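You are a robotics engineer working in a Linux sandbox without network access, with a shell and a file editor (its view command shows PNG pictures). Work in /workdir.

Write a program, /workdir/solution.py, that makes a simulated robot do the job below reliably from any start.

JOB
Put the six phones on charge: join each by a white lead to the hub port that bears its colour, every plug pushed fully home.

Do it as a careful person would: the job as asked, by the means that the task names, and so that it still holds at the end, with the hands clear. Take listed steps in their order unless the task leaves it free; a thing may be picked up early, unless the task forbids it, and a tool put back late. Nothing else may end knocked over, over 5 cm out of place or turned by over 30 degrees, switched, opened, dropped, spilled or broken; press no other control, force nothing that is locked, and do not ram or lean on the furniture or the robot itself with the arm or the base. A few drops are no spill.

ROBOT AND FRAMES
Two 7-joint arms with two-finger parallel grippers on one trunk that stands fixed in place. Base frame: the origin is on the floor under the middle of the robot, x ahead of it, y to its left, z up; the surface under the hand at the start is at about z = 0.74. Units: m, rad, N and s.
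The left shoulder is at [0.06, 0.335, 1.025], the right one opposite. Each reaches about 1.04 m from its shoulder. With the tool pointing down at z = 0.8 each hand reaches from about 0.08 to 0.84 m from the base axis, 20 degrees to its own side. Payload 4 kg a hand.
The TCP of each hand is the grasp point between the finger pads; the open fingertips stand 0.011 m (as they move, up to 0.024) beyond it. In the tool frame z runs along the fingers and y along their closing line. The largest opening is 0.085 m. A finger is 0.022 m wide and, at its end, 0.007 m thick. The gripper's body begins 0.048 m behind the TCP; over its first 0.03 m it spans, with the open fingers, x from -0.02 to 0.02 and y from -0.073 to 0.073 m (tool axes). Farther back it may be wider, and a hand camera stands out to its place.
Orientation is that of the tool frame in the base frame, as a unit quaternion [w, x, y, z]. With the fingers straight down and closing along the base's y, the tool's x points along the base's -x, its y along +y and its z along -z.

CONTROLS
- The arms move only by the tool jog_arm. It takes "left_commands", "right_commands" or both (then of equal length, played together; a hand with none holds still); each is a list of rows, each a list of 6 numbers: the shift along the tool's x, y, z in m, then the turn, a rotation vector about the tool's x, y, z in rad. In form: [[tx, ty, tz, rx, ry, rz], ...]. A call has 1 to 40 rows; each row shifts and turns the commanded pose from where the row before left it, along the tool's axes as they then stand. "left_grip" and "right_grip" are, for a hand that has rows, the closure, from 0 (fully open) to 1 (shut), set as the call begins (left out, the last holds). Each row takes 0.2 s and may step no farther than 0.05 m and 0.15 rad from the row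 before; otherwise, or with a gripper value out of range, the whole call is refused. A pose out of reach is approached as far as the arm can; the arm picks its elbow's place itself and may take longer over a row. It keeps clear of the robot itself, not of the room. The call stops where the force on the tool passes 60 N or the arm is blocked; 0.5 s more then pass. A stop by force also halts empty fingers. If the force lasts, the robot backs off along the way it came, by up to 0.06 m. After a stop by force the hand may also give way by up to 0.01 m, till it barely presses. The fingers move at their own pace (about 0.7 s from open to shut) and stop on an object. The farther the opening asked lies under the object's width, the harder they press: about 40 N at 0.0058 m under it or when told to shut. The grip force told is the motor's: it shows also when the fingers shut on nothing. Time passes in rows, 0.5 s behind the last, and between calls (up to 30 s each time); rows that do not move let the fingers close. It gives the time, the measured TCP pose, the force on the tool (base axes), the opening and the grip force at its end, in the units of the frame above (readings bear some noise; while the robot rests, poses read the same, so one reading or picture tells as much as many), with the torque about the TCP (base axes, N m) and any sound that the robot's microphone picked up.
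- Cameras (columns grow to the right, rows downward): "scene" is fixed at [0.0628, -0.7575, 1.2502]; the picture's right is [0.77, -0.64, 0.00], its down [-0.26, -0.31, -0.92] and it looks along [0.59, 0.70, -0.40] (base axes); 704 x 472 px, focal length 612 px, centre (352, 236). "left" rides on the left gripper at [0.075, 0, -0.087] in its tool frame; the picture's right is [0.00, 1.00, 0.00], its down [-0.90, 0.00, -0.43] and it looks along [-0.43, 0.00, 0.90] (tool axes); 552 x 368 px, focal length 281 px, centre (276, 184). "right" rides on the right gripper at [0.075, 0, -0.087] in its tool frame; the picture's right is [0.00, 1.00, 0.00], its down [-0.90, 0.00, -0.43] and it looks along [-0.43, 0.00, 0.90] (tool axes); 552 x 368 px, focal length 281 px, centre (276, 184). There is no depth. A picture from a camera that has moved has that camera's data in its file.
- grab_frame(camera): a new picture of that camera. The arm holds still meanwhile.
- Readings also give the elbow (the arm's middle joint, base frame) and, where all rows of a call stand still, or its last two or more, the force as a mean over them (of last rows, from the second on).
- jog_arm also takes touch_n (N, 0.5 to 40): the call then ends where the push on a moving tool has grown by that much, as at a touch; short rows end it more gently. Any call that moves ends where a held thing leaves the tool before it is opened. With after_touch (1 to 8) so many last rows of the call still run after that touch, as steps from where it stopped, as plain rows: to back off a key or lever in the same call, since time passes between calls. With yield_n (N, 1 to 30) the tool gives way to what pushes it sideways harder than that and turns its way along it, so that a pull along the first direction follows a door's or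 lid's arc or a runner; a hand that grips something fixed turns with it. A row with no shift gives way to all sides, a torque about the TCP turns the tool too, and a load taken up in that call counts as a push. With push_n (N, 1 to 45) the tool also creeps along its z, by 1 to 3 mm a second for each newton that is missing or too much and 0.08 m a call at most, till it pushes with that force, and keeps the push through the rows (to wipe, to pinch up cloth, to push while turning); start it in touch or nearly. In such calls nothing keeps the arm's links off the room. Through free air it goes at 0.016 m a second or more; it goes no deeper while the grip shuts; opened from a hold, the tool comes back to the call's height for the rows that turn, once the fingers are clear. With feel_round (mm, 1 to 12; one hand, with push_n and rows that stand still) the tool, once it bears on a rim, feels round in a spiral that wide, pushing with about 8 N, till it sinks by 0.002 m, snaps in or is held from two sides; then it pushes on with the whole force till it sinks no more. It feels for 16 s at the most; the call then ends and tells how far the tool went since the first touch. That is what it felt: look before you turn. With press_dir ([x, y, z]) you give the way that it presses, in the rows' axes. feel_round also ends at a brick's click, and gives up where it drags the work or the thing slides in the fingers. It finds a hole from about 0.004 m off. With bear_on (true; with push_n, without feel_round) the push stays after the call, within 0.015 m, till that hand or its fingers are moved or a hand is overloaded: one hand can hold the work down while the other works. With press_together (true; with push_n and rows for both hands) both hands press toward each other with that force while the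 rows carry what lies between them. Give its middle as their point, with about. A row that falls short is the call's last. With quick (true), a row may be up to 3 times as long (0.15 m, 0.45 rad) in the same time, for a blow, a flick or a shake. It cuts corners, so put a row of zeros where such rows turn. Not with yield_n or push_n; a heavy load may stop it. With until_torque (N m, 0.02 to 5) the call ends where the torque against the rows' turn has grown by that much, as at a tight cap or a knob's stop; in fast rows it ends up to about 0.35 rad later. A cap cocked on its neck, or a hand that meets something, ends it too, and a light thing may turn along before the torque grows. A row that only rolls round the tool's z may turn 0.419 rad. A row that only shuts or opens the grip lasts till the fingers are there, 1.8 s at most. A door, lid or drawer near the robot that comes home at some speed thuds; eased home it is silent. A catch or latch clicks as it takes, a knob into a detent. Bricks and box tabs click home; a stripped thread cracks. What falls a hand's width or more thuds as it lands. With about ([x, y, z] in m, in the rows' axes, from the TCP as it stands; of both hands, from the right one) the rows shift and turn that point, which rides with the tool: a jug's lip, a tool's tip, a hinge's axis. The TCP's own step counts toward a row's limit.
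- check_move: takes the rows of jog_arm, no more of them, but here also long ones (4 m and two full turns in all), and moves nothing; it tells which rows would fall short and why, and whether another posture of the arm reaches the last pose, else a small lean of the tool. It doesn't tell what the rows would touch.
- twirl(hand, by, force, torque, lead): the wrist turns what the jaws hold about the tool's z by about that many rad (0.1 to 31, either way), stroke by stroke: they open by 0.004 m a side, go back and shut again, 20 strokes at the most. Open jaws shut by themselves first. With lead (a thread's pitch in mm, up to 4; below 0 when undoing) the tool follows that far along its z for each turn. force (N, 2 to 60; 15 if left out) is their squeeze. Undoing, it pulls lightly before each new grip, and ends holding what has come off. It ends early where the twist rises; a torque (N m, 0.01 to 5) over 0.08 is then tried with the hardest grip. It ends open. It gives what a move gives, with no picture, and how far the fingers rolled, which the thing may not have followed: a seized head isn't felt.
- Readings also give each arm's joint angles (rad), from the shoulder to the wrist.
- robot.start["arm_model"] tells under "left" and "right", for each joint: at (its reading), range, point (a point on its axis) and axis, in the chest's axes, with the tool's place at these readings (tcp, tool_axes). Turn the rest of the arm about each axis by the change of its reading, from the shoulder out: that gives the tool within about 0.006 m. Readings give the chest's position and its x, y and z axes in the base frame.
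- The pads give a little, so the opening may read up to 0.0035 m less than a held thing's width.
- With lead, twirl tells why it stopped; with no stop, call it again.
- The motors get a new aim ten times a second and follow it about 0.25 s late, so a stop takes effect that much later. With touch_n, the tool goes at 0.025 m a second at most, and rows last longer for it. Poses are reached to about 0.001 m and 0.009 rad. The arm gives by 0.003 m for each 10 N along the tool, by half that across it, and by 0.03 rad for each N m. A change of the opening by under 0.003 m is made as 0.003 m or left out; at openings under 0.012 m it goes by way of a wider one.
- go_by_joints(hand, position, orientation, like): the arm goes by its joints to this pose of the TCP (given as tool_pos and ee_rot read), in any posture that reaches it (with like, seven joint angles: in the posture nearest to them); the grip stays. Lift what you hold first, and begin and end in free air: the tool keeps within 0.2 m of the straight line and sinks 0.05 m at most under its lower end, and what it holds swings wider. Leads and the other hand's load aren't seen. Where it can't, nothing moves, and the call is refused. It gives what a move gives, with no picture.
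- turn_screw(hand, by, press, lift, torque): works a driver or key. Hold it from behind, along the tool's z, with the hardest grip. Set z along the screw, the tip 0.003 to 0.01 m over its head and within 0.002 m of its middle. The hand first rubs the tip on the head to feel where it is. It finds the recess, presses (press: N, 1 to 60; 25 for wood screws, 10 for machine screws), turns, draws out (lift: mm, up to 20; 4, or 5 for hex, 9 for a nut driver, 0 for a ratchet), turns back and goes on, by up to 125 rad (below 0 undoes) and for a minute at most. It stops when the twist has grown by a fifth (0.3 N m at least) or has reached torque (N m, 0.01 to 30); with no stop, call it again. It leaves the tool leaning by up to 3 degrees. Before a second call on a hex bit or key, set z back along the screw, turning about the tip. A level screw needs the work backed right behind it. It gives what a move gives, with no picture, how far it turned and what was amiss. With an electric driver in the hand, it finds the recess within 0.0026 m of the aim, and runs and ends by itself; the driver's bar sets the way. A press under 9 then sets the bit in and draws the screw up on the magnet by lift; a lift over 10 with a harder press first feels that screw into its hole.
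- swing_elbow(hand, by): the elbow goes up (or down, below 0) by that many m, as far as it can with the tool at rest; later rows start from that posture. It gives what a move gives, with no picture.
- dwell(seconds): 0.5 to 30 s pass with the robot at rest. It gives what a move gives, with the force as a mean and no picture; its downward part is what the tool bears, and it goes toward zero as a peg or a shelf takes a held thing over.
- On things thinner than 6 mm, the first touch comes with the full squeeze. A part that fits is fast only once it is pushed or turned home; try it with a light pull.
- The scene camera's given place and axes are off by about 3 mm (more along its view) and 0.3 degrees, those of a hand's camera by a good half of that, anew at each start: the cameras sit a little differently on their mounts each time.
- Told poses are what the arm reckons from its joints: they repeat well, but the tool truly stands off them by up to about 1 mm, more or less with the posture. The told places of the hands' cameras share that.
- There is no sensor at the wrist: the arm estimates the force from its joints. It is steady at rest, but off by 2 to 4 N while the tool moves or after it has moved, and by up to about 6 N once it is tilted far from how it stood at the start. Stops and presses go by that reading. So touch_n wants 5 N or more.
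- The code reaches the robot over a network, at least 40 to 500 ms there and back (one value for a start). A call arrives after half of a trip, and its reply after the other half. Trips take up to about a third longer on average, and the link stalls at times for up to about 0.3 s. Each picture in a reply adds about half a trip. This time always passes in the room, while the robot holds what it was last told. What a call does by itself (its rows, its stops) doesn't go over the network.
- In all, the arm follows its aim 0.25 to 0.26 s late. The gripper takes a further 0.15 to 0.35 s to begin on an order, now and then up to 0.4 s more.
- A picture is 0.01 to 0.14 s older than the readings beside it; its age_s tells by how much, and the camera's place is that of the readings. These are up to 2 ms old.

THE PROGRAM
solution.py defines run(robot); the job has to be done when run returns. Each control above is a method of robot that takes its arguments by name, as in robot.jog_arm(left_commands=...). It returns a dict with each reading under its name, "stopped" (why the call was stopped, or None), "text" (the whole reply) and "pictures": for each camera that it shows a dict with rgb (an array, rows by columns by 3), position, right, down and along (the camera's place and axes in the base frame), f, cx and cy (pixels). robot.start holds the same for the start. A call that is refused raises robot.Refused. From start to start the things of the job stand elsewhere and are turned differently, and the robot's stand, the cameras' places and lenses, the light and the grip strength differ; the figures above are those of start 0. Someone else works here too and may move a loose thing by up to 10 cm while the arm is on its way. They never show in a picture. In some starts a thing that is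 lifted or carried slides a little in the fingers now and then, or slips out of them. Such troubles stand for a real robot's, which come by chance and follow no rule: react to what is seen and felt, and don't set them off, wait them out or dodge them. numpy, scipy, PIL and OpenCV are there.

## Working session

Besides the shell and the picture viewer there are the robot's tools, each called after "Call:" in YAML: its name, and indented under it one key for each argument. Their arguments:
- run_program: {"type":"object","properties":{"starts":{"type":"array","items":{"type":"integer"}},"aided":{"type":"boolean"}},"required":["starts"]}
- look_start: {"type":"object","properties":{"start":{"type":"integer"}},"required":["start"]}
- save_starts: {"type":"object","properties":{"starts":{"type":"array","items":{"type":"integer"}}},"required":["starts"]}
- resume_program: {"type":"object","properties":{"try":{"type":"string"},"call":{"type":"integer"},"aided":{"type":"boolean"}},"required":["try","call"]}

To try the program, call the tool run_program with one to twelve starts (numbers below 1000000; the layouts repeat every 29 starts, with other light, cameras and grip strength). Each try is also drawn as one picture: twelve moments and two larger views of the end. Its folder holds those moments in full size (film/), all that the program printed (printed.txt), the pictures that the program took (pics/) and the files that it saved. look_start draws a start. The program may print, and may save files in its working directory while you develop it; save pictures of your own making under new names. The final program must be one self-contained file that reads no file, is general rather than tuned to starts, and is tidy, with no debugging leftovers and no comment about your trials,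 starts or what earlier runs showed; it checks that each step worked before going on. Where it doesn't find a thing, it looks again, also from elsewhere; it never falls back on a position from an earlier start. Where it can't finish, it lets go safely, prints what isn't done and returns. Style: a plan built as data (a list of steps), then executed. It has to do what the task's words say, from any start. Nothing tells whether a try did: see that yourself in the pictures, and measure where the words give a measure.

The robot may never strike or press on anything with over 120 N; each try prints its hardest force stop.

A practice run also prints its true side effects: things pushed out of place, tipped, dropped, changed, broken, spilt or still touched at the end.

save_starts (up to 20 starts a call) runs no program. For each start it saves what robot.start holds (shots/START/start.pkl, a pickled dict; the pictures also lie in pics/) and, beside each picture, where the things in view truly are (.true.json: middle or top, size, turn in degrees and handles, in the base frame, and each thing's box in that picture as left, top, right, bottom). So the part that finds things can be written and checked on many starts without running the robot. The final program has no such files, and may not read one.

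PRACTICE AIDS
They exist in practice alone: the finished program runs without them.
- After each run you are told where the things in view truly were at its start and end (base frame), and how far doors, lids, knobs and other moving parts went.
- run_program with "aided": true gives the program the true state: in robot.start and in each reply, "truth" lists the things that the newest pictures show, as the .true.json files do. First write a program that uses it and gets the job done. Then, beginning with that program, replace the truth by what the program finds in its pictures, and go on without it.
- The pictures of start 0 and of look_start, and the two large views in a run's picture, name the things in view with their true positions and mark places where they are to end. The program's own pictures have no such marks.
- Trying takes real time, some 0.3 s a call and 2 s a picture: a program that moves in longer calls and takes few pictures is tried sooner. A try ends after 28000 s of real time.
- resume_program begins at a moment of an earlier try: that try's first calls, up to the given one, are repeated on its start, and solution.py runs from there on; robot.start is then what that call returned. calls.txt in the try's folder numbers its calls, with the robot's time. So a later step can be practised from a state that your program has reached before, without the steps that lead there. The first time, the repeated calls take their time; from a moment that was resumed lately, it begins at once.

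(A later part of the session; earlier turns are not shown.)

```bash
cd /workdir && cat src/g_job.py
```

```text
# ---------------------------------------------------------------- the job

LEAN = 35               # of the fingers from the axis of a plug that is held for plugging in
DOWNWARD = underhand(0, 0)
PAD_CORNER = vec(PAD_HALF, 0, FINGER_END)
HANG_HEIGHT = 0.06      # of a hanging plug while it is taken
CARRY_HEIGHT = 0.68     # of a plug whose lead hangs from it
CROSS_HEIGHT = 0.34     # of both plugs while a lead is carried over the phones
HOVER = 5 * MM
MOUTH = 1.25 * MM       # a tip that is deeper than this has entered a socket
DITHER = ((0, 0), (0, 0), (0.8, 0), (-0.8, 0), (0, 0.7), (0, -0.7), (1.6, 0), (-1.6, 0))


def held_at(lean):
    """A plug held for plugging in, in the tool frame: the pads' lowest corners lie just behind its front face."""
    return Pose(PAD_CORNER + 4 * MM * turn(Y, lean) @ Z, turn(Y, lean))


def lean_of(plug):
    """The angle from the fingers to the plug that they hold."""
    return float(np.degrees(np.arctan2(plug.rot[0, 2], plug.rot[2, 2])))


def well_held(hand):
    """Whether a hand holds its plug so that it can push it home."""
    if hand.plug is None:
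        return False
    across, _, behind = hand.plug.local(PAD_CORNER)
    return abs(across) < 6 * MM and -9 * MM < behind < -1.2 * MM and abs(lean_of(hand.plug) - LEAN) < 13


def hang_below(grip):
    """Where a lead's free plug comes to hang when its other plug is held at this pose."""
    out = -grip.rot[:, 2]
    bend = np.arccos(np.clip(-out[2], -1, 1))
    aside = 0.036 * np.sin(bend / 2) + 0.031 * np.sin(bend)
    drop = LEAD_LENGTH + 0.022 - 0.036 * (1 - np.cos(bend / 2)) - 0.031 * (1 - np.cos(bend))
    return grip.pos + aside * unit(out * vec(1, 1, 0) + 1e-9) - drop * Z


class Job:
    def __init__(self, robot):
        self.rig = Rig(robot)
        self.hub = self.table = None
        self.ports, self.sockets = {}, {}
        self.plugged = set()
        self.tried = []
        self.setbacks = 0

    def facing(self, hand):
        """The heading in which a hand points across the table at the other one."""
        return bearing(self.hub.rot[:, 0]) - 90 * hand.side

    def before_robot(self, x, y, z):
        """A place over the table, with x counted from the hub and y from the middle of the robot."""
        return self.table.point([x, self.table.local(np.zeros(3))[1] + y, z])

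    # ------------------------------------------------------------ looking round

    def measure_cameras(self):
        for hand in self.rig.hands:
            hand.measure_mount()

    def survey(self):
        left, right = self.rig.hands
        right.go(Pose(vec(0.42, -0.36, 1.15), right.pose.rot))
        for eye in ((0.42, 0, 1.27), (0.5, -0.08, 1.22), (0.36, 0.1, 1.22)):
            rough = find_hub(left.look_down(vec(*eye)))
            if rough is None:
                continue
            views = []
            for x, y in ((0.03, -0.07), (0.03, 0.07), (0.06, 0), (0, 0.02)):
                views.append(left.look_down(rough.point([x, y, 0.42])))
                hub = len(views) > 1 and measure_hub(views, rough)
                sockets = find_sockets(views, hub) if hub else []
                colours = len(sockets) == len(PORT_ROW) and read_colours(views, hub, sockets)
                if colours:
                    self.hub, self.table = hub, hub.shifted(-HUB_HEIGHT * Z)
                    self.ports, self.sockets = colours
                    self.map_obstacles()
                    return
        raise Setback("the hub and the six phones were not found")

    def map_obstacles(self):
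        tops = np.array([self.table.local(socket) for socket in self.sockets.values()])
        low, high = tops.min(0), tops.max(0)
        phones = [Block(self.table, (x - 0.007, y - 0.04, 0), (x + 0.007, y + 0.04, z), 0.03) for x, y, z in tops]
        hub = Block(self.table, (-0.04, -0.137, 0), (0.023, 0.137, HUB_HEIGHT), 0.03)
        rack = Block(self.table, (low[0] - 0.025, low[1] - 0.05, 0), (high[0] + 0.035, high[1] + 0.05, 0.07), 0.03)
        self.not_leads = phones + [hub, Block(self.table, (-0.02, -0.153, 0), (0.005, 0.153, 0.006), 0)]
        self.rig.blocks = [TRUNK, hub, rack, *phones, Block(self.table, (-1, -1, -0.2), (1, 1, 0), 0.02),
                           Block(self.table, (0.45, -1, 0), (1, 1, 2), 0.03)]

    def park(self, hand):
        hand.go_any([Pose(self.before_robot(x, y * hand.side, z), underhand(self.facing(hand), LEAN))
                     for y, z in ((0.3, 0.36), (0.38, 0.38), (0.45, 0.42)) for x in (0, 0.1)])

    # ------------------------------------------------------------ picking a lead up

    def pinch_pose(self, plug, tilt):
        """The tool's pose for taking a lying plug by its narrow sides, fingertips on the table."""
        rot = overhand(plug.heading, tilt)
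        corner = vec(*plug.pos[:2], self.table.pos[2]) - (0.011 - tilt * 0.0002) * along(plug.heading)
        return Pose(corner - rot @ vec(-PAD_HALF, 0, FINGER_END), rot)

    def best_tilt(self, hand, plug):
        """How awkward a lying plug is to take, and with what tilt of the fingers it is least so."""
        planner = hand.planner(alone=True, opening=0.03)
        pinches = {tilt: self.pinch_pose(plug, tilt).shifted(2 * MM * Z) for tilt in (0, 15, 30)}
        return min((planner.effort(pinch, pinch.backed(0.08)) + tilt / 100, tilt) for tilt, pinch in pinches.items())

    def choose_plug(self):
        """Look for a plug on the table; give the hand that is to take it, and the plug."""
        for x, y in ((0.2, 0.26), (0.3, 0.1), (0, 0.15)):
            for hand in self.rig.hands:
                self.park(hand.other)
                hand.open_to(FULL_OPENING)
                view = hand.look_down(self.table.point([x, y * hand.side, 0.41]), 12)
                area = self.table.shifted(self.hub.rot @ vec(x - 0.04, (y - 0.03) * hand.side, 0))
                plugs = [plug for plug in lying_plugs(view, area, 0.22, 0.27, self.not_leads) if plug.kind is hand.kind]
                costs = [0.3 * self.best_tilt(hand, plug)[0] + 3 * plug.crowding - 2 * plug.score
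                         + abs(self.table.local(plug.pos)[1])
                         + 2 * sum(norm(plug.pos - place) < 0.015 for place in self.tried) for plug in plugs]
                print('  plugs', hand.name, *[f'{p.pos[:2].round(3)} {p.heading:.0f} {p.score:.2f} {p.crowding:.2f} c{c:.2f};' for p, c in zip(plugs, costs)])  # DEV
                if min(costs, default=np.inf) < 3:
                    return hand, plugs[int(np.argmin(costs))]
        raise Setback("no loose lead was found")

    def pick_up(self):
        hand, plug = self.choose_plug()
        self.tried.append(plug.pos)
        _, tilt = self.best_tilt(hand, plug)
        gape = plug.kind.body[1] + 0.012
        hand.open_to(gape)
        hand.go(self.pinch_pose(plug, tilt).backed(0.08), then=self.pinch_pose(plug, tilt))
        near = Pose(vec(*plug.pos[:2], self.table.pos[2]), np.eye(3))
        seen = [other for other in lying_plugs(hand.look(), near, 0.03, 0.03, self.not_leads)
                if other.kind is plug.kind and abs(wrap(other.heading - plug.heading)) < 25]
        if not seen:
            raise Setback("the plug is not where it was")
        plug = min(seen, key=lambda other: norm(other.pos - plug.pos))
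        pinch = self.pinch_pose(plug, tilt)
        hand.jog(pinch.backed(0.03))
        hand.jog(pinch.shifted(5 * MM * Z))
        hand.nudge(-0.012 * Z, step=1.5 * MM, touch_n=7)
        hand.nudge(1.5 * MM * Z)
        lying = Pose(plug.pos + plug.kind.body[2] / 2 * along(plug.heading), underhand(plug.heading, 90))
        if not hand.grip(lying):
            print('   width', hand.opening)  # DEV
            hand.release(gape)
        hand.jog(hand.pose.backed(0.08))
        if not hand.plug:
            raise Setback("the fingers missed the plug")

    # ------------------------------------------------------------ taking a hanging plug

    def grip_at(self, taker, place):
        return Pose(place, underhand(self.facing(taker), 0)) * held_at(LEAN).inverse()

    def lookout(self, taker, place, aside):
        """A pose from which the camera sees a hanging plug against the table."""
        heading = self.facing(taker) + aside * taker.side
        rot = underhand(heading, 25)
        return Pose(place + 0.17 * (Z - along(heading)) - rot @ CAMERA, rot)

    def station_for(self, taker):
        """A free place in front of the hub where this hand can take a hanging plug."""
        planner = taker.planner(alone=True, opening=0.04)

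        def effort(place):
            grip = self.grip_at(taker, place)
            aside = min(planner.effort(self.lookout(taker, place, angle)) + (angle < 0) for angle in (35, -35))
            return planner.effort(grip, self.lookout(taker, place, 0)) + aside + 3 * abs(place[1])

        places = sorted((self.before_robot(-0.1, y, HANG_HEIGHT) for y in np.arange(-0.16, 0.17, 0.04)), key=effort)
        return places[self.setbacks % 3]

    def holding_pose(self, holder, station):
        """The pose from which a hand lets the free plug of its lead hang at a place."""
        rot = underhand(self.facing(holder), 5) if lean_of(holder.plug) < 50 else overhand(self.facing(holder), 70)
        return Pose(station - hang_below(Pose(np.zeros(3), rot) * holder.plug), rot)

    def hand_over(self):
        """Let the lead hang from the hand that holds it, and take its free plug with the other."""
        holder = next(hand for hand in self.rig.hands if hand.plug)
        station = self.station_for(holder.other)
        hold = self.holding_pose(holder, station)
        self.park(holder.other)
        if norm(holder.pose.pos - hold.pos) > 0.12:
            height = hold.pos[2] + CARRY_HEIGHT - LEAD_LENGTH - HANG_HEIGHT
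            rots = [hold.rot] if lean_of(holder.plug) < 50 else []
            rots += [overhand(-holder.side * heading, lean) for lean in (70, 85, 50) for heading in (45, 20, 0)]
            holder.go_any([Pose(vec(holder.pose.pos[0] - back, holder.pose.pos[1], height), rot)
                           for back in (0, 0.06) for rot in rots], stray=0.06)
            holder.go(Pose(vec(*hold.pos[:2], height), hold.rot), stray=0.08)
        holder.go(hold, stray=0.03)
        self.take(holder.other, station)

    def grip_anew(self):
        """Let the plug that is not well held hang from the other hand, and take it again."""
        first = max(self.rig.hands, key=lambda hand: abs(lean_of(hand.plug) - LEAN) + 90 * (not well_held(hand)))
        second = first.other
        station = self.station_for(first)
        lean = np.clip(lean_of(first.plug), 25, 70)
        rots = [underhand(self.facing(first), min(lean, most)) for most in (70, 55, 35)]
        upright = first.ranked([Pose(station + 0.03 * Z - rot @ first.plug.pos, rot) for rot in rots], alone=True)[0]
        if first.pose.pos[2] > second.pose.pos[2] + 0.3:
            first.go(Pose(second.pose.pos + vec(0, 0.22 * first.side, 0.2), upright.rot), stray=0.08,
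                     tether=(second.pose.pos, 0.42))
        self.rig.go_together({second: self.holding_pose(second, station), first: upright}, span=0.41)
        print('   release lean', lean_of(first.plug), np.degrees(np.arccos(-upright.rot[2, 2])).round())  # DEV
        first.release(0.05)
        first.jog(first.pose.backed(0.06).shifted(0.03 * Z))
        self.take(first, station)

    def sight_hanging(self, taker, station):
        planner = taker.planner()
        aside = min((35, -35), key=lambda angle: planner.effort(self.lookout(taker, station, angle)) + (angle < 0))
        views = []
        for angle in (aside, 0):
            taker.go(self.lookout(taker, station, angle), stray=0.05, then=self.grip_at(taker, station))
            self.rig.wait(1 if views else 4)
            views.append(taker.look())
        plug = hanging_plug(views, station, taker.kind)
        if plug is None:
            raise Setback("the hanging plug was not seen")
        return plug

    def present(self, taker, station):
        """Have the other hand turn and shift the lead till its plug hangs handily; give that plug's pose."""
        holder = taker.other
        for _ in range(3):
            plug = self.sight_hanging(taker, station)
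            yaw = wrap(bearing(plug.rot[:, 1]) - 90 - self.facing(taker))
            if abs(yaw) < 35 and (np.abs(plug.pos - station) < (0.04, 0.06, 0.03)).all():
                return plug
            print('   presenting anew', round(yaw), (plug.pos - station).round(3))  # DEV
            turns = [turn(Z, share * (np.clip(yaw, -10, 10) - yaw)) for share in (1, 0.6)]
            holder.go_any([holder.pose.turned(rot, plug.pos).shifted(station - plug.pos) for rot in turns], stray=0.04)
        raise Setback("the plug does not hang straight")

    def take(self, taker, station):
        taker.open_to(0.04)
        plug = self.present(taker, station)
        pitch = np.degrees(np.arctan2(plug.rot[2, 0], plug.rot[2, 2] * -1))
        held = held_at(max(LEAN, 24 + pitch))
        for distance in (0.04, 0):
            grip = plug * held.inverse()
            if distance:
                taker.go(grip.backed(distance), stray=0.03, then=grip)
            else:
                taker.jog(grip, step=0.01)
            plug, share = follow_hanging(taker.look(), taker.kind, plug)
            self.report('near', plug, taker.kind, share)  # DEV
            if share < 0.35:
                taker.jog(taker.pose.backed(0.05))
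                raise Setback("the hanging plug was lost from sight")
        if norm((plug * held.inverse()).pos - taker.pose.pos) > 2 * MM:
            taker.jog(plug * held.inverse(), step=5 * MM)
        if not taker.grip(plug):
            print('   width', taker.opening)  # DEV
            taker.release(0.04)
            taker.jog(taker.pose.backed(0.06))
            raise Setback("the fingers missed the hanging plug")
        self.check_grip(taker)

    def check_grip(self, hand):
        """Measure how a hand holds its plug; give the picture."""
        view = hand.look()
        plug, share = follow_plug(view, hand.kind, hand.pose * hand.plug, 16)
        self.report('held', plug, hand.kind, share, hand)  # DEV
        hand.plug = hand.pose.inverse() * plug
        return view

    # ------------------------------------------------------------ plugging in

    def tool_for(self, hand, hole):
        """The tool's pose with the held plug's tip just at the mouth of a hole."""
        return Pose(hole + hand.kind.tip[2] * Z, self.hub.rot @ DOWNWARD) * hand.plug.inverse()

    def feel_rim(self, hand, hole):
        """Touch the top beside a socket with the held plug; give the tool's pose there."""
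        beside = self.hub.rot @ vec(0, -0.021 if hand.kind is LARGE else -0.017, 0)
        hand.jog(self.tool_for(hand, hole).shifted(beside + 7 * MM * Z), step=0.01)
        felt = hand.nudge(-0.016 * Z, step=MM, touch_n=6)["stopped"]
        touching = hand.pose
        print('   touch', ((hand.tip - hole - beside) * 1e3).round(1), hand.force, bool(felt))  # DEV
        hand.nudge((HOVER + 2 * MM) * Z, step=3 * MM)
        if not felt:
            raise Setback("the top beside the socket was not felt")
        return touching

    def aim(self, hand, hole, touching):
        """Look at a socket and at the tip from just above; give the socket's place as the tip has to meet it."""
        hand.jog(Pose(vec(*self.tool_for(hand, hole).pos[:2], touching.pos[2] + HOVER), touching.rot), step=0.01)
        view = self.check_grip(hand)
        rim = vec(*hole[:2], (touching * hand.plug).point(hand.kind.tip[2] * Z)[2])
        seen = spot_hole(view, Pose(rim, self.hub.rot), hand.kind, 0.006)
        print('   aim', None if seen is None else ((seen - hole) * 1e3).round(1), round(spot_hole.c, 2))  # DEV
        return rim if seen is None else seen

    def push_home(self, hand, hole):
        """Push the held plug down into a hole; tell whether it went home. A tip that meets the rim is lifted off."""
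        hand.settle(self.tool_for(hand, hole).shifted(1.5 * MM * Z))
        rest, heard, pushed, home = hand.force, len(self.rig.sounds), np.zeros(3), False
        depth = force = 0
        while force < (12 if depth < MOUTH else 52) and -pushed[2] < 0.09 and not (home and force > 15):
            aside = 0.6 * (hole - hand.tip) if depth < MOUTH else 0.15 * MM * (hand.force - rest)
            step = vec(*aside[:2], -3 * MM if depth < MOUTH else -4 * MM)
            hand.nudge(step, step=2 * MM)
            pushed += step
            depth, force = hole[2] - hand.tip[2], hand.force[2] - rest[2]
            home = "snap" in self.rig.sounds[heard:] or (depth > hand.kind.tip[2] - 0.6 * MM and force > 45)
            print('    push', ((hand.tip - hole) * 1e3).round(1), (hand.force - rest).round())  # DEV
        hand.nudge((-pushed[2] - depth - 3 * MM) * Z, step=4 * MM)
        if depth > MOUTH and not home:
            print('   STUCK')  # DEV
        if not home:
            hand.nudge((depth + HOVER + 2 * MM) * Z, step=2 * MM)
        return home

    def plug_in(self, hand, hole, tether):
        views = []
        for shift in (vec(0.02, 0, 0.085), vec(0, 0, 0.025)):
            mouth = self.tool_for(hand, hole)
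            hand.go(mouth.shifted(self.hub.rot @ shift), stray=0.04, tether=tether, then=mouth)
            views.append(self.check_grip(hand))
        seen = locate_hole(views, Pose(hole, self.hub.rot), hand.kind, 0.008)
        print('   hole', None if seen is None else ((seen - hole) * 1e3).round(1))  # DEV
        hole, felt_with = hole if seen is None else seen, None
        for dither in DITHER:
            while felt_with is None or norm(hand.plug.pos - felt_with.pos) > MM:
                felt_with, touching = hand.plug, self.feel_rim(hand, hole)
                hole = self.aim(hand, hole, touching)
            if self.push_home(hand, hole + self.hub.rot @ vec(*dither, 0) * MM):
                break
            hole = self.aim(hand, hole, touching)
        else:
            raise Setback("the plug did not go in")
        hand.look()  # DEV
        hand.release(hand.kind.body[1] + 0.012)
        hand.jog(hand.pose.backed(0.07))
        hand.look()  # DEV

    def cross_over(self, goals):
        """Lift the lead in both hands, carry it over the things on the table, and lower it to these poses."""
        def raised(pose):
            return Pose(vec(*pose.pos[:2], self.table.pos[2] + CROSS_HEIGHT), pose.rot)

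        low = min(self.rig.hands, key=lambda hand: hand.pose.pos[2])
        if self.hub.local(low.pose.pos)[0] < -0.05:
            self.rig.go_together({hand: raised(self.grip_at(hand, low.pose.pos + 0.14 * hand.side * Y))
                                  for hand in self.rig.hands})
        self.rig.go_together({hand: raised(goal) for hand, goal in goals.items()})
        self.rig.go_together(goals)

    def plug_phone(self, colour):
        left, right = self.rig.hands
        socket = self.sockets[colour]
        beside = self.hub.local(socket)[1] + 0.24
        wait = left.ranked([Pose(self.hub.point([x, beside, 0.24]), self.hub.rot @ underhand(heading, LEAN))
                            for x in (0.04, 0.1) for heading in (-60, -90)], alone=True)[0]
        self.cross_over({left: wait, right: self.tool_for(right, socket).shifted(vec(0.02, 0, 0.085))})
        self.plug_in(right, socket, (left.pose.pos, LEAD_SPAN))
        self.plugged.add((colour, SMALL))

    def plug_hub(self, colour):
        left, right = self.rig.hands
        self.park(right)
        mouth, tether = self.tool_for(left, self.ports[colour]), (self.sockets[colour], 0.36)
        left.go(mouth.shifted(vec(0.02, 0, 0.1)), stray=0.06, tether=tether, then=mouth)
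        self.plug_in(left, self.ports[colour], tether)
        self.plugged.add((colour, LARGE))
        left.go_any([left.pose.shifted(vec(0, y, z)) for y in (0, 0.06) for z in (0.16, 0.1)], stray=0.04)
```

```bash
cd /workdir; cat dev.py; cat exp4.py; ls runs
```

```text
import glob,pickle,time,sys,json
exec(''.join(open(f).read() for f in sorted(glob.glob('/workdir/src/[a-y]_*.py'))))
np.set_printoptions(precision=4,suppress=True,linewidth=170)
def load(run,pics=True):
    out=[];f=open(run+'/log.pkl','rb')
    while True:
        try: out.append(pickle.load(f))
        except EOFError: return out
        r=out[-1][2]
        if pics and not isinstance(r,str):
            for p in (r.get('pictures') or {}).values():
                if p['rgb'].ndim<3: p['rgb']=cv2.imdecode(p['rgb'],1)
def toolpose(d,h):
    q=d[h+'_ee_rot'];return Pose(np.array(d[h+'_tool_pos']),Rotation.from_quat([*q[1:],q[0]]).as_matrix())
def views(run):
    "all pictures of a run: (call number, hand, View, readings, truth)"
    L=load(run);st=dict(L[0][2]);out=[];mount={}
    for i,(n,k,r) in enumerate(L):
        if isinstance(r,str): continue
        st.update(r)
        if n=='grab_frame' and k['camera']!='scene':
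            h=k['camera'];T=toolpose(st,h);shot=r['pictures'][h]
            if mount.get(h) is None and st[h+'_width']>.084: mount[h]=find_mount(shot,T)
            m=mount.get(h)
            out.append((i,h,View(shot,T.point(CAMERA if m is None else m)),dict(st),r.get('truth')))
    return out
def mont(ims,cols,f='v/m1.png',scale=1,names=None):
    ims=[cv2.resize(np.clip(i if i.ndim==3 else np.dstack([i]*3),0,255).astype(np.uint8),None,fx=scale,fy=scale,interpolation=cv2.INTER_CUBIC if scale>=1 else cv2.INTER_AREA)[...,::-1].copy() for i in ims]
    h=max(i.shape[0] for i in ims);w=max(i.shape[1] for i in ims)
    W=np.zeros((h*((len(ims)+cols-1)//cols),w*min(cols,len(ims)),3),np.uint8)
    for k,i in enumerate(ims):
        if names: cv2.putText(i,str(names[k]),(3,13),0,0.45,(0,255,255),1)
        W[k//cols*h:k//cols*h+i.shape[0],k%cols*w:k%cols*w+i.shape[1]]=i
    cv2.imwrite(f,W)
def shots(run):
    "pictures of a resumed run: (call, hand, rgb, readings, truth)"
    L=load(run);st=dict(L[0][2]);out=[]
    for i,(n,k,r) in enumerate(L):
        if isinstance(r,str): continue
        st.update(r)
        if n=='grab_frame': out.append((i,k['camera'],r['pictures'][k['camera']]['rgb'],dict(st),r.get('truth')))
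    return out
def draw(view,kind,pose,half=45,scale=3,tip=True):
    c=view.project(pose.point([0,0,-.011])).round().astype(int)
    M=np.float32([[scale,0,-(c[0]-half)*scale],[0,scale,-(c[1]-half)*scale]])
    im=cv2.warpAffine(np.clip(view.rgb,0,255).astype(np.uint8),M,(2*half*scale,)*2,flags=cv2.INTER_CUBIC)
    a,b,n,_=plug_outline(kind,pose.local(view.eye));P=(a+b)/2
    t,w,l=kind.tip
    for p in view.project(pose.point(P))@M[:,:2].T+M[:,2]: cv2.circle(im,tuple((p*16).astype(int)),16,(255,0,0),-1,cv2.LINE_AA,4)
    for p in view.project(pose.point([[t/2,w/2,l],[t/2,-w/2,l]]))@M[:,:2].T+M[:,2]: cv2.circle(im,tuple((p*16).astype(int)),16,(0,255,0),-1,cv2.LINE_AA,4)
    return im
def angles(p):
    "yaw of the wide axis, pitch, roll"
    d=p.rot.T@-Z
    return np.round([bearing(-p.rot[:,0]),np.degrees(np.arcsin(d[0])),np.degrees(np.arcsin(d[1]))],1)
def run(robot):
    j=_resume(robot,'019_start2',89);L,R=j.rig.hands
    st=j.station_for(L)
    for pull,over in ((6,0),(12,0),(6,35)):
        p=L.pose*L.plug
        L.jog(Pose(p.pos+.01*Z,underhand(bearing(p.rot[:,1])-90,over))*L.plug.inverse())
        z=L.pose.pos[2];r=L.nudge(-.07*Z,step=.004,touch_n=pull)
        print('pulled',pull,over,round(z-L.pose.pos[2],3),L.force,R.force,bool(r['stopped']))
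        j.rig.wait(1);L.look()
        L.nudge((z-L.pose.pos[2])*Z)
        L.release(.05);L.jog(L.pose.backed(.06).shifted(.03*Z))
        j.take(L,st)
003_start0
004_start0
005_start0
006_start0
007_start0
008_start1
008_start2
008_start3
008_start4
009_start0
009_start1
009_start10
009_start12
009_start2
009_start3
009_start4
009_start5
009_start6
009_start7
009_start8
009_start9
010_start1
010_start17
011_start0
011_start1
012_start1
013_start1
014_start1
015_start0
016_start0
016_start1
016_start2
017_start0
018_start0
019_start0
019_start1
019_start2
019_start3
019_start4
019_start7
020_start2
```

```bash
cd /workdir && cat mock.py t9.py t23.py t19.py; ls runs/019*; cat runs/019_start1/dbg.txt | grep -v "push " | head -150
```

```text
"""kinematic mock: no contact, no pictures"""
from dev import *
import dev,builtins
class Mock:
    class Refused(Exception): pass
    def __init__(s,start,verbose=False):
        d=pickle.load(open(f'/workdir/shots/{start}/start.pkl','rb'));s.start={k:v for k,v in d.items() if k!='pictures'};s.st=dict(s.start);s.v=verbose
        s.arm={h:Arm(d['arm_model'][h],np.array(d['chest position'])) for h in('left','right')};s.t=0;s.n=0;s.minmargin=9
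    def set(s,h,q):
        p,R=s.arm[h].chain(q[None])[:2];x,y,z,w=Rotation.from_matrix(R[0]).as_quat()
        s.st.update({h+'_joint angles':q.tolist(),h+'_tool_pos':p[0].tolist(),h+'_ee_rot':[w,x,y,z],'t':round(s.t,1),'stopped':None,'text':''});return dict(s.st)
    def go_by_joints(s,hand,position,orientation,like):
        q=np.array(like);dq=np.abs(q-s.st[hand+'_joint angles']);s.t+=.9+dq.max()/.35;s.n+=1
        if s.v:
            f=sys._getframe(3)
            while f.f_code.co_name in('go','look_down','go_together','go_any','_travel','follow'): f=f.f_back
            print(f'{f.f_code.co_name:10s}',hand[0],np.round(position,2),q.round(2),'dq',dq.max().round(2),'J',dq.argmax()+1)
        return s.set(hand,q)
    def jog_arm(s,**k):
        h='left' if 'left_commands' in k else 'right';q=np.array(s.st[h+'_joint angles']);P=toolpose(s.st,h);A=s.arm[h]
        for r in k[h+'_commands']:
            P=P*Pose(np.array(r[:3]),Rotation.from_rotvec(r[3:]).as_matrix());s.t+=.2
            for _ in range(8):
                m,J=A._miss(q[None],P);q=np.clip(q+J[0].T@np.linalg.solve(J[0]@J[0].T+1e-5*np.eye(6),m[0]),A.low,A.high)
            if norm(m[0])>1e-3: raise Setback(f'jog fell short {h} {P.pos} {q}')
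        s.t+=.7
        if h+'_grip' in k: s.st[h+'_width']=max(.085*(1-k[h+'_grip']),.016 if h=='left' else .012);s.t+=.6
        return dict(s.set(h,q),stopped='touch' if 'touch_n' in k else None)
    def dwell(s,seconds): s.t+=seconds;return s.set('left',np.array(s.st['left_joint angles']))
    def grab_frame(s,camera): s.t+=.4;return {'pictures':{camera:dict(rgb=np.zeros((4,4,3),np.uint8),right=X,down=Y,along=Z,f=1,cx=1,cy=1)}}
STAND={0:(.522,-.05),1:(.422,-.05),2:(.472,0),3:(.422,.05),4:(.372,-.05),5:(.372,0),7:(.522,-.15),12:(.372,-.15),18:(.422,-.1),27:(.522,-.1),28:(.372,-.1),21:(.422,0),13:(.522,0)}
SOCK=dict(red=(.078,.088,.1147),yellow=(.078,0,.1147),blue=(.078,-.088,.1147),purple=(.14,.088,.1367),orange=(.14,0,.1367),green=(.14,-.088,.1367))
def stub_site(start):
    H=Pose(vec(*STAND[start],.781),np.eye(3))
    dev.find_hub=lambda v:H;dev.measure_hub=lambda v,r:H;dev.find_mount=lambda s,t:CAMERA
    dev.find_sockets=lambda v,h:[H.point(p) for p in SOCK.values()]
    dev.read_colours=lambda v,h,s:({c:H.point([0,y,0]) for c,y in zip('blue green yellow orange red purple'.split(),PORT_ROW)},{c:H.point(p) for c,p in SOCK.items()})
    dev.locate_hole=lambda v,near,k,r:near.pos
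    return H
def true_plugs(start):
    out=[]
    for s in range(start,90,29):
        for f in glob.glob(f'/workdir/shots/{s}/pics/*.true.json'):
            d=json.load(open(f));d=d if isinstance(d,list) else d.get('things',d)
            for x in d:
                if 'plug' in x['name'] and all(norm(np.array(x['centre'])-p.pos)>.005 for p in out):
                    out.append(Sighting(LARGE if x['name'][0]=='l' else SMALL,np.array(x['centre']),x['yaw']+90,.9,0))
    return out
from mock import *
import traceback
def one(start,verbose,colours):
    H=stub_site(start);r=Mock(start,verbose);j=Job(r);L,R=j.rig.hands
    P=true_plugs(start)
    dev.lying_plugs=lambda v,a,hx,hy,hid:[p for p in P if (np.abs(a.local(p.pos)[:2])<(hx,hy)).all()]
    dev.hanging_plug=lambda v,near,k:Pose(near,underhand(j.facing(L if k is LARGE else R),0))
    dev.follow_plug=lambda v,k,last,f:(last,1)
    dev.spot_hole=lambda v,near,k,r:near.pos;dev.spot_hole.c=1
    Job.report=lambda *a:None;Job.push_home=lambda s,h,m:(h.jog(s.tool_for(h,m).shifted(-.007*Z)),True)[1]
    dev.print=lambda *a,**k:None
    j.measure_cameras();j.survey()
    for n,colour in enumerate(colours):
        if not P: P.append(Sighting((LARGE,SMALL)[n%2],H.point([.1,.3*(1,-1)[n%2],-.037]),0,.9,0))
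        j.pick_up();t=j.tried[-1];o=[p for p in P if norm(p.pos-t)<.001][0]
        m=min([p for p in P if p.kind is not o.kind],key=lambda p:norm(p.pos-t),default=None)
        P[:]=[x for x in P if x is not o and x is not m];j.tried=[]
        j.hand_over();j.grip_anew();j.plug_phone(colour);j.plug_hub(colour)
    return r.t,r.n
for s in ([int(a) for a in sys.argv[1:] if a!='v'] or STAND):
    t=time.time()
    try: print(s,STAND[s],one(s,'v' in sys.argv,'purple red orange yellow green blue'.split()),round(time.time()-t),flush=True)
    except Setback as e: print(s,STAND[s],e,[f'{f.name}:{f.lineno}' for f in traceback.extract_tb(e.__traceback__)][1:-1],flush=True)
from t21 import *
def takes(run):
    L=load('runs/'+run,False);V=views('runs/'+run);out=[]
    for k in range(len(V)-4):
        G=V[k:k+5];h=G[0][1];kind=LARGE if h=='left' else SMALL
        if all(g[1]==h for g in G) and all(abs(g[3][h+'_width']-.04)<.012 for g in G[:4]) and abs(G[4][3][h+'_width']-kind.body[1])<.002 and L[G[1][0]-1][0]=='dwell':
            tool=toolpose(G[3][3],h);T=[min([x for x in g[4] if x['name'].startswith(kind.name)],key=lambda x:norm(np.array(x['centre'])-tool.pos)) for g in G]
            P=toolpose(G[1][3],h);near=P.point(CAMERA)-.17*(Z-unit(P.rot[:,2]*(1,1,0)))
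            p=hanging_plug([G[0][2],G[1][2]],near,kind)
            if p: out.append((run,G[1][0],kind.name,(p.pos,p.rot),[raw(g[2]) for g in G],T))
    return out
if __name__=='__main__':
  if not os.path.exists('/tmp/takes.pkl'):
    with Pool(2) as P: pickle.dump(sum(P.map(takes,['019_start0','019_start1','019_start3','019_start4','019_start7','016_start0','016_start1','016_start2'],1),[]),open('/tmp/takes.pkl','wb'))
  D=pickle.load(open('/tmp/takes.pkl','rb'));E={}
  for run,i,kn,p,R,T in D:
    kind=LARGE if kn=='large' else SMALL;V=[View(*r) for r in R];p=Pose(*p);C=[np.array(t['centre']) for t in T]
    def err(name,q,k): E.setdefault(name,[]).append(np.append((q.point([0,0,-.011])-C[k])*1e3,np.degrees(np.arccos(-q.rot[2,2]))-(T[k].get('tilt') or 0)))
    err('far',p,1);E.setdefault('move near',[]).append(np.append((C[2]-C[1])*1e3,0));E.setdefault('move grip',[]).append(np.append((C[3]-C[2])*1e3,0))
    n1,s=follow_hanging(V[2],kind,p);err('near',n1,2);n2,s=follow_hanging(V[3],kind,n1);err('near2',n2,3)
    for name,idx in (('012',(0,1,2)),('12',(1,2)),('123',(1,2,3)),('0123',(0,1,2,3))):
        W=[V[k] for k in idx];G=[follow_plug(v,kind,p,24)[0] for v in W]
        m=meeting_point(W,[middle_of(g,kind) for g in G])[0];g=p.shifted(m-middle_of(p,kind))
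        err('tri'+name,g,idx[-1]);q,sh=fit_plug(W,kind,[g]*len(W),[20]*6,.5,(2,1.5));err('fit'+name,q,idx[-1])
  for k,e in E.items():
    e=np.array(e);print(f'{k:10s} rms',np.sqrt((e**2).mean(0)).round(1),'mean z',e[:,2].mean().round(1),'max',np.abs(e).max(0).round(1),len(e))
from dev import *
def seq(run,a,b):
    L=load('runs/'+run,False);st=dict(L[0][2])
    for i,(n,k,r) in enumerate(L[:b]):
        if isinstance(r,str): print(i,'refused',n);continue
        st.update(r)
        if i>=a and n!='grab_frame':
            l,r_=toolpose(st,'left'),toolpose(st,'right');h=k.get('hand') or ('left' if 'left_commands' in k else 'right');P=toolpose(st,h)
            print(i,n[:3],h[0],P.pos.round(2),'z',P.rot[:,2].round(1),'x',P.rot[:,0].round(1),'d',round(norm(l.pos-r_.pos),3),np.round(st[h+'_joint angles'],1),np.round(st['left_ft_force']),np.round(st['right_ft_force']))
if __name__=='__main__': seq(sys.argv[1],int(sys.argv[2]),int(sys.argv[3]))
runs/019_start0:
calls.txt
dbg.txt
film
film.png
log.pkl
pics
printed.txt
solution.py

runs/019_start1:
calls.txt
dbg.txt
film
film.png
log.pkl
pics
printed.txt
solution.py

runs/019_start2:
calls.txt
dbg.txt
film
film.png
log.pkl
pics
printed.txt
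solution.py
state.pkl

runs/019_start3:
calls.txt
dbg.txt
film
film.png
log.pkl
pics
printed.txt
solution.py

runs/019_start4:
calls.txt
dbg.txt
film
film.png
log.pkl
pics
printed.txt
solution.py

runs/019_start7:
calls.txt
dbg.txt
film
film.png
log.pkl
pics
printed.txt
solution.py
[9] > pick a lead up 17.4
[13]   plugs left [0.656 0.313] -43 0.97 0.00 c-1.44; [0.601 0.31 ] -24 0.96 0.16 c-0.96; [0.521 0.18 ] 17 0.96 0.00 c-1.53;
[22] > take its other plug 47.3
[25]    REFUSED go_by_joints it found no way there; nothing moved
[36]    hang right [-5.  8.  1.] ypr [ 6.  1. -6.]
[36]     far 0.83 err [ 0.1  1.5 -1.3] yaw 1 tilt 6/6
[38]     near 0.8 err [-0.2  2.3 -1.3] yaw 1 tilt 6/6
[40]     near 0.69 err [-0.4  2.5 -1.3] yaw 1 tilt 6/6
[42]     held 0.7 err [-0.8  2.  -1.3] yaw 1 tilt 6/6 moved [-0.2 -0.1 -0.1] grip [-0.4  0.1 -4. ] lean 35
[42] > hold both plugs tip first 93.9
[48]    release lean 89.9828547919166 35.0
[57]    hang left [  5. -12.   5.] ypr [-31.   2.  -3.]
[57]     far 0.83 err [ 0.3 -3.6 -3.4] yaw 3 tilt 3/3
[59]     near 0.85 err [-2.2 -4.4 -3.4] yaw 3 tilt 3/3
[61]     near 0.62 err [-3.8 -5.1 -3.4] yaw 3 tilt 3/4
[64]     held 0.63 err [-1.7 -3.9 -2.5] yaw 2 tilt 3/4 moved [-0.9 -0.  -0.4] grip [ 1.1  0.  -3.9] lean 35
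[64] > plug into the purple phone 173.6
[71]    REFUSED go_by_joints it found no way there; nothing moved
[81]     held 0.72 err [ 2.   0.4 -1.5] yaw 0 tilt 0/0 moved [0. 0. 0.] grip [-0.4  0.1 -4. ] lean 35
[83]     held 0.71 err [ 1.1 -0.1 -1.6] yaw 0 tilt 0/0 moved [ 0. -0. -0.] grip [-0.4  0.1 -4. ] lean 35
[83]    hole [-0.2 -0.9 -1.2]
[85]    touch [ 0.4  0.7 -0.4] [ 1.1 -0.1  1.8] True
[88]     held 0.66 err [ 1.9 -0.2 -0.7] yaw 0 tilt 0/0 moved [-0.2 -0.  -0.1] grip [-0.3  0.1 -3.8] lean 35
[88]    aim [ 1.3  0.  -0.1] 0.25
[99]    heard snap jog_arm 231.2
[104] > plug into the purple port 235.4
[108]    REFUSED go_by_joints it found no way there; nothing moved
[113]     held 0.65 err [ 4.1 -0.9 -2.3] yaw 1 tilt 0/5 moved [ 0.2 -0.4  0.1] grip [ 0.9  0.4 -4.1] lean 35
[115]     held 0.65 err [ 4.3 -0.7 -2.5] yaw 0 tilt 0/5 moved [ 0.1 -0.   0. ] grip [ 0.9  0.4 -4.2] lean 35
[115]    hole [-0.2 -1.3  1.9]
[117]    touch [ 0.4 -0.5 -2.2] [-1.  -0.1  0.4] True
[120]     held 0.54 err [ 3.1 -0.3 -2.6] yaw -0 tilt 0/9 moved [1.7 0.2 0.8] grip [-0.   0.2 -5.8] lean 35
[120]    aim None 0.11
[122]    touch [ 0.1 -1.5  0.8] [-0.9  0.8  0.4] True
[125]     held 0.62 err [ 2.8  0.  -2.4] yaw 0 tilt 0/9 moved [-0.8  0.3 -0.4] grip [ 0.4 -0.  -5. ] lean 35
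[125]    aim [2.1 0.6 1.5] 0.28
[133]     held 0.65 err [ 3.5 -0.1 -1.8] yaw 0 tilt 0/10 moved [ 0.  -0.2  0. ] grip [ 0.4  0.2 -5.1] lean 35
[133]    aim [ 2. -0. -0.] 0.67
[145]    STUCK
[148]     held 0.58 err [ 4.2 -0.6 -1.4] yaw 0 tilt 0/6 moved [-0.3 -0.  -0.1] grip [ 0.5  0.2 -4.8] lean 35
[148]    aim [-0.7 -0.2  0.3] 0.62
[150]    touch [-0.7  0.3  0.1] [-0.5  0.2  1. ] True
[153]     held 0.6 err [ 3.4  0.2 -1.9] yaw -0 tilt 0/6 moved [0.1 0.1 0.1] grip [ 0.4  0.1 -4.9] lean 35
[153]    aim [-0.4  0.2 -0. ] 0.61
[163]    heard snap jog_arm 318.8
[169] > pick a lead up 326.1
[173]   plugs left [0.602 0.309] -24 0.96 0.14 c-1.00; [0.657 0.312] -43 0.96 0.00 c-1.42;
[184] > take its other plug 364.1
[197]    hang right [-5.  5.  4.] ypr [11. -0. -0.]
[197]     far 0.79 err [ 0.4 -1.6  0.9] yaw 2 tilt 0/2
[199]     near 0.62 err [ 0.  -1.1  0.9] yaw 2 tilt 0/2
[201]     near 0.81 err [-0.  -2.4  0.9] yaw 2 tilt 1/2
[203]     held 0.62 err [-0.  -2.5  0.7] yaw 1 tilt 0/1 moved [-0.1  0.2 -0. ] grip [-0.9 -0.2 -3.3] lean 35
[203] > hold both plugs tip first 405.8
[204]    REFUSED go_by_joints it found no way there; nothing moved
[210]    release lean 90.27817020901219 35.0
[219]    hang left [11. -8.  5.] ypr [-44.   3.  -1.]
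[219]     far 0.83 err [-0.4 -1.6 -1.1] yaw 2 tilt 4/4
[219]    presenting anew -44 [ 0.011 -0.008  0.005]
[226]    hang left [3. 1. 0.] ypr [-11.   2.  -2.]
[226]     far 0.86 err [ 0.1 -0.6 -1.3] yaw 2 tilt 3/4
[228]     near 0.88 err [ 0.1 -1.1 -1.3] yaw 2 tilt 3/4
[230]     near 0.88 err [-0.4 -2.2 -1.3] yaw 2 tilt 3/4
[232]     held 0.7 err [-0.3 -1.9 -0.7] yaw 2 tilt 3/4 moved [0.4 0.3 0.2] grip [ 0.4 -0.2 -4.6] lean 35
[232] > plug into the red phone 478.6
[238]    REFUSED go_by_joints it found no way there; nothing moved
[241]    REFUSED go_by_joints it found no way there; nothing moved
[250]     held 0.56 err [-3.8 -0.1  1.3] yaw 0 tilt 0/4 moved [1.3 0.  0.7] grip [-1.7 -0.2 -4.7] lean 35
[252]     held 0.59 err [-3.6  0.3  1.1] yaw 0 tilt 0/4 moved [-0.1 -0.1 -0.1] grip [-1.6 -0.  -4.5] lean 35
[252]    hole [-1.5 -0.8  0.8]
[254]    touch [ 0.8 -0.4  0.7] [0.1 1.3 1.8] True
[257]     held 0.63 err [-3.9  0.4  1.1] yaw 0 tilt 0/4 moved [0.2 0.1 0.1] grip [-1.7 -0.1 -4.7] lean 35
[257]    aim [-1.1  0.   0.5] 0.23
[268]    heard snap jog_arm 536.1
[273] > plug into the red port 540.4
[277]    REFUSED go_by_joints it found no way there; nothing moved
[282]     held 0.56 err [ 1.8 -0.  -0.9] yaw 2 tilt 0/2 moved [-0.  -0.3 -0. ] grip [ 0.4  0.  -4.5] lean 35
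[284]     held 0.54 err [ 2.5 -0.2 -1.3] yaw 2 tilt 0/2 moved [-0.1 -0.1 -0.1] grip [ 0.5  0.2 -4.4] lean 35
[284]    hole [-0.4 -1.2  2. ]
[286]    touch [-0.   0.  -1.5] [-1.7  0.6 -0.6] True
[289]     held 0.5 err [ 2.7  0.3 -1.1] yaw 1 tilt 0/2 moved [-0.2  0.2 -0.1] grip [ 0.6 -0.1 -4.2] lean 35
[289]    aim [ 2.   0.4 -1.3] 0.59
[296]    heard snap jog_arm 579.5
[302] > pick a lead up 587.4
[306]   plugs left [0.615 0.289] -34 0.97 0.00 c-1.48;
[317] > take its other plug 627.3
[330]    hang right [-4.  3.  3.] ypr [12.  0.  0.]
[330]     far 0.81 err [ 0.7 -0.4  0.4] yaw 4 tilt 1/1
[332]     near 0.69 err [ 1.1 -1.6  0.4] yaw 4 tilt 1/1
[334]     near 0.65 err [ 0.7 -1.7  0.4] yaw 4 tilt 0/1
[336]     held 0.54 err [ 0.1 -2.6  0.8] yaw 2 tilt 0/1 moved [0.1 0.2 0. ] grip [ 0.5 -0.2 -4.1] lean 35
[336] > hold both plugs tip first 667.8
[341]    release lean 89.85683478936781 35.0
[350]    hang left [12. -2.  8.] ypr [-57.   2.  -0.]
[350]     far 0.83 err [-0.3  4.   3.7] yaw -4 tilt 2/4
[350] USING TRUTH [12. -7.  5.] 127.0 4
[350]    presenting anew -53 [ 0.012 -0.007  0.005]
[357]    hang left [ 4.  1. -1.] ypr [-25.   3.  -0.]
[357]     far 0.83 err [-0.2 -1.3 -1.1] yaw 3 tilt 3/4
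[359]     near 0.82 err [-0.9 -2.3 -1.1] yaw 3 tilt 3/4
[361]     near 0.78 err [-1.2 -2.3 -1.1] yaw 3 tilt 3/4
[363]     held 0.71 err [-0.2 -1.3 -0.3] yaw 1 tilt 3/5 moved [-0.7 -0.  -0.3] grip [-0.1  0.  -3.1] lean 35
[363] > plug into the orange phone 740.2
[368]    REFUSED go_by_joints it found no way there; nothing moved
[375]     held 0.59 err [-2.8 -0.   1.6] yaw 0 tilt 0/1 moved [-0.3 -0.3 -0.1] grip [ 0.7  0.2 -3.8] lean 35
[377]     held 0.59 err [-2.7  0.3  1.9] yaw 0 tilt 0/1 moved [-0.  0. -0.] grip [ 0.7  0.1 -3.8] lean 35
[377]    hole [-0.5 -0.9 -0. ]
[379]    touch [ 1.7 -0.1  1.7] [-0.3 -1.   1.8] True
[382]     held 0.59 err [-2.5 -0.1  1.1] yaw 0 tilt 0/0 moved [ 0.  -0.1  0. ] grip [ 0.7  0.2 -3.8] lean 35
[382]    aim [-2.4  0.1  1.7] 0.28
[388]    heard snap jog_arm 780.5
[394] > plug into the orange port 786.0
[398]    REFUSED go_by_joints it found no way there; nothing moved
[399]    REFUSED go_by_joints it found no way there; nothing moved
[402]    REFUSED go_by_joints it found no way there; nothing moved
[407]     held 0.63 err [ 1.  -0.2  0.1] yaw 1 tilt 0/2 moved [-0.1  0.1 -0.1] grip [-0.  -0.1 -2.9] lean 35
[409]     held 0.58 err [ 0.8 -0.1 -0.6] yaw 1 tilt 0/2 moved [-0.1 -0.1 -0. ] grip [ 0.   0.  -2.9] lean 35
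[409]    hole [ 0.2 -1.   1.1]
[411]    touch [ 0.7 -0.7  0.1] [-0.9  0.6  0.3] True
[414]     held 0.56 err [1.8 0.  0.4] yaw 1 tilt 0/2 moved [-0.3 -0.1 -0.1] grip [ 0.2  0.1 -2.6] lean 35
[414]    aim [0.9 0.2 0.4] 0.54
[423]    heard snap jog_arm 830.8
[431] > pick a lead up 841.0
[435]   plugs left
[439]   plugs right [ 0.635 -0.339] -7 0.95 0.00 c-1.48; [ 0.582 -0.306] -4 0.95 0.27 c-0.71; [ 0.516 -0.448] 13 0.93 0.00 c-1.33;
[450] > take its other plug 890.9
[463]    hang left [-3. -1. -3.] ypr [-9.  0.  1.]
[463]     far 0.87 err [-0.3 -0.4 -0. ] yaw 2 tilt 1/3
[467]     near 0.88 err [-0.6 -0.9 -0. ] yaw 2 tilt 2/3
[469]     near 0.8 err [-0.6 -1.  -0. ] yaw 2 tilt 2/3
[471]     held 0.69 err [ 0.  -1.1 -1. ] yaw 1 tilt 2/3 moved [-0.2  0.2 -0.1] grip [ 0.7 -0.2 -4.3] lean 35
[471] > hold both plugs tip first 942.8
[472]    REFUSED go_by_joints it found no way there; nothing moved
[478]    release lean 89.88560666233124 35.0
[487]    hang right [13. -4. 16.] ypr [60.  2.  1.]
[487]     far 0.65 err [-0.3 -4.4  3.6] yaw 12 tilt 2/3
[487] USING TRUTH [13.  0. 13.] 48.0 3
[487]    presenting anew 48 [0.013 0.    0.013]
[494]    hang right [ 3. -3.  1.] ypr [11.  2.  1.]
[494]     far 0.82 err [ 0.2 -1.4  1.3] yaw 1 tilt 3/3
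[496]     near 0.68 err [ 0.2 -1.9  1.3] yaw 1 tilt 3/3
[498]     near 0.65 err [ 0.3 -2.4  1.3] yaw 1 tilt 2/3
[500]     held 0.59 err [-0.1 -2.7  1.4] yaw 1 tilt 3/3 moved [0.2 0.3 0.1] grip [-1.1 -0.3 -3.7] lean 35
[500] > plug into the yellow phone 1014.2
[505]    REFUSED go_by_joints it found no way there; nothing moved
[508]    REFUSED go_by_joints it found no way there; nothing moved
[514]     held 0.54 err [-3.   0.2  1.9] yaw 0 tilt 0/1 moved [-0.2 -0.3 -0.1] grip [-0.9 -0.  -3.5] lean 35
[516]     held 0.62 err [-2.7  0.3  0.7] yaw 0 tilt 0/1 moved [0.1 0.  0. ] grip [-1.  -0.  -3.6] lean 35
[516]    hole [-0.2 -1.  -0.3]
[518]    touch [ 1.1 -0.   1.7] [1.7 0.2 2.6] True
```

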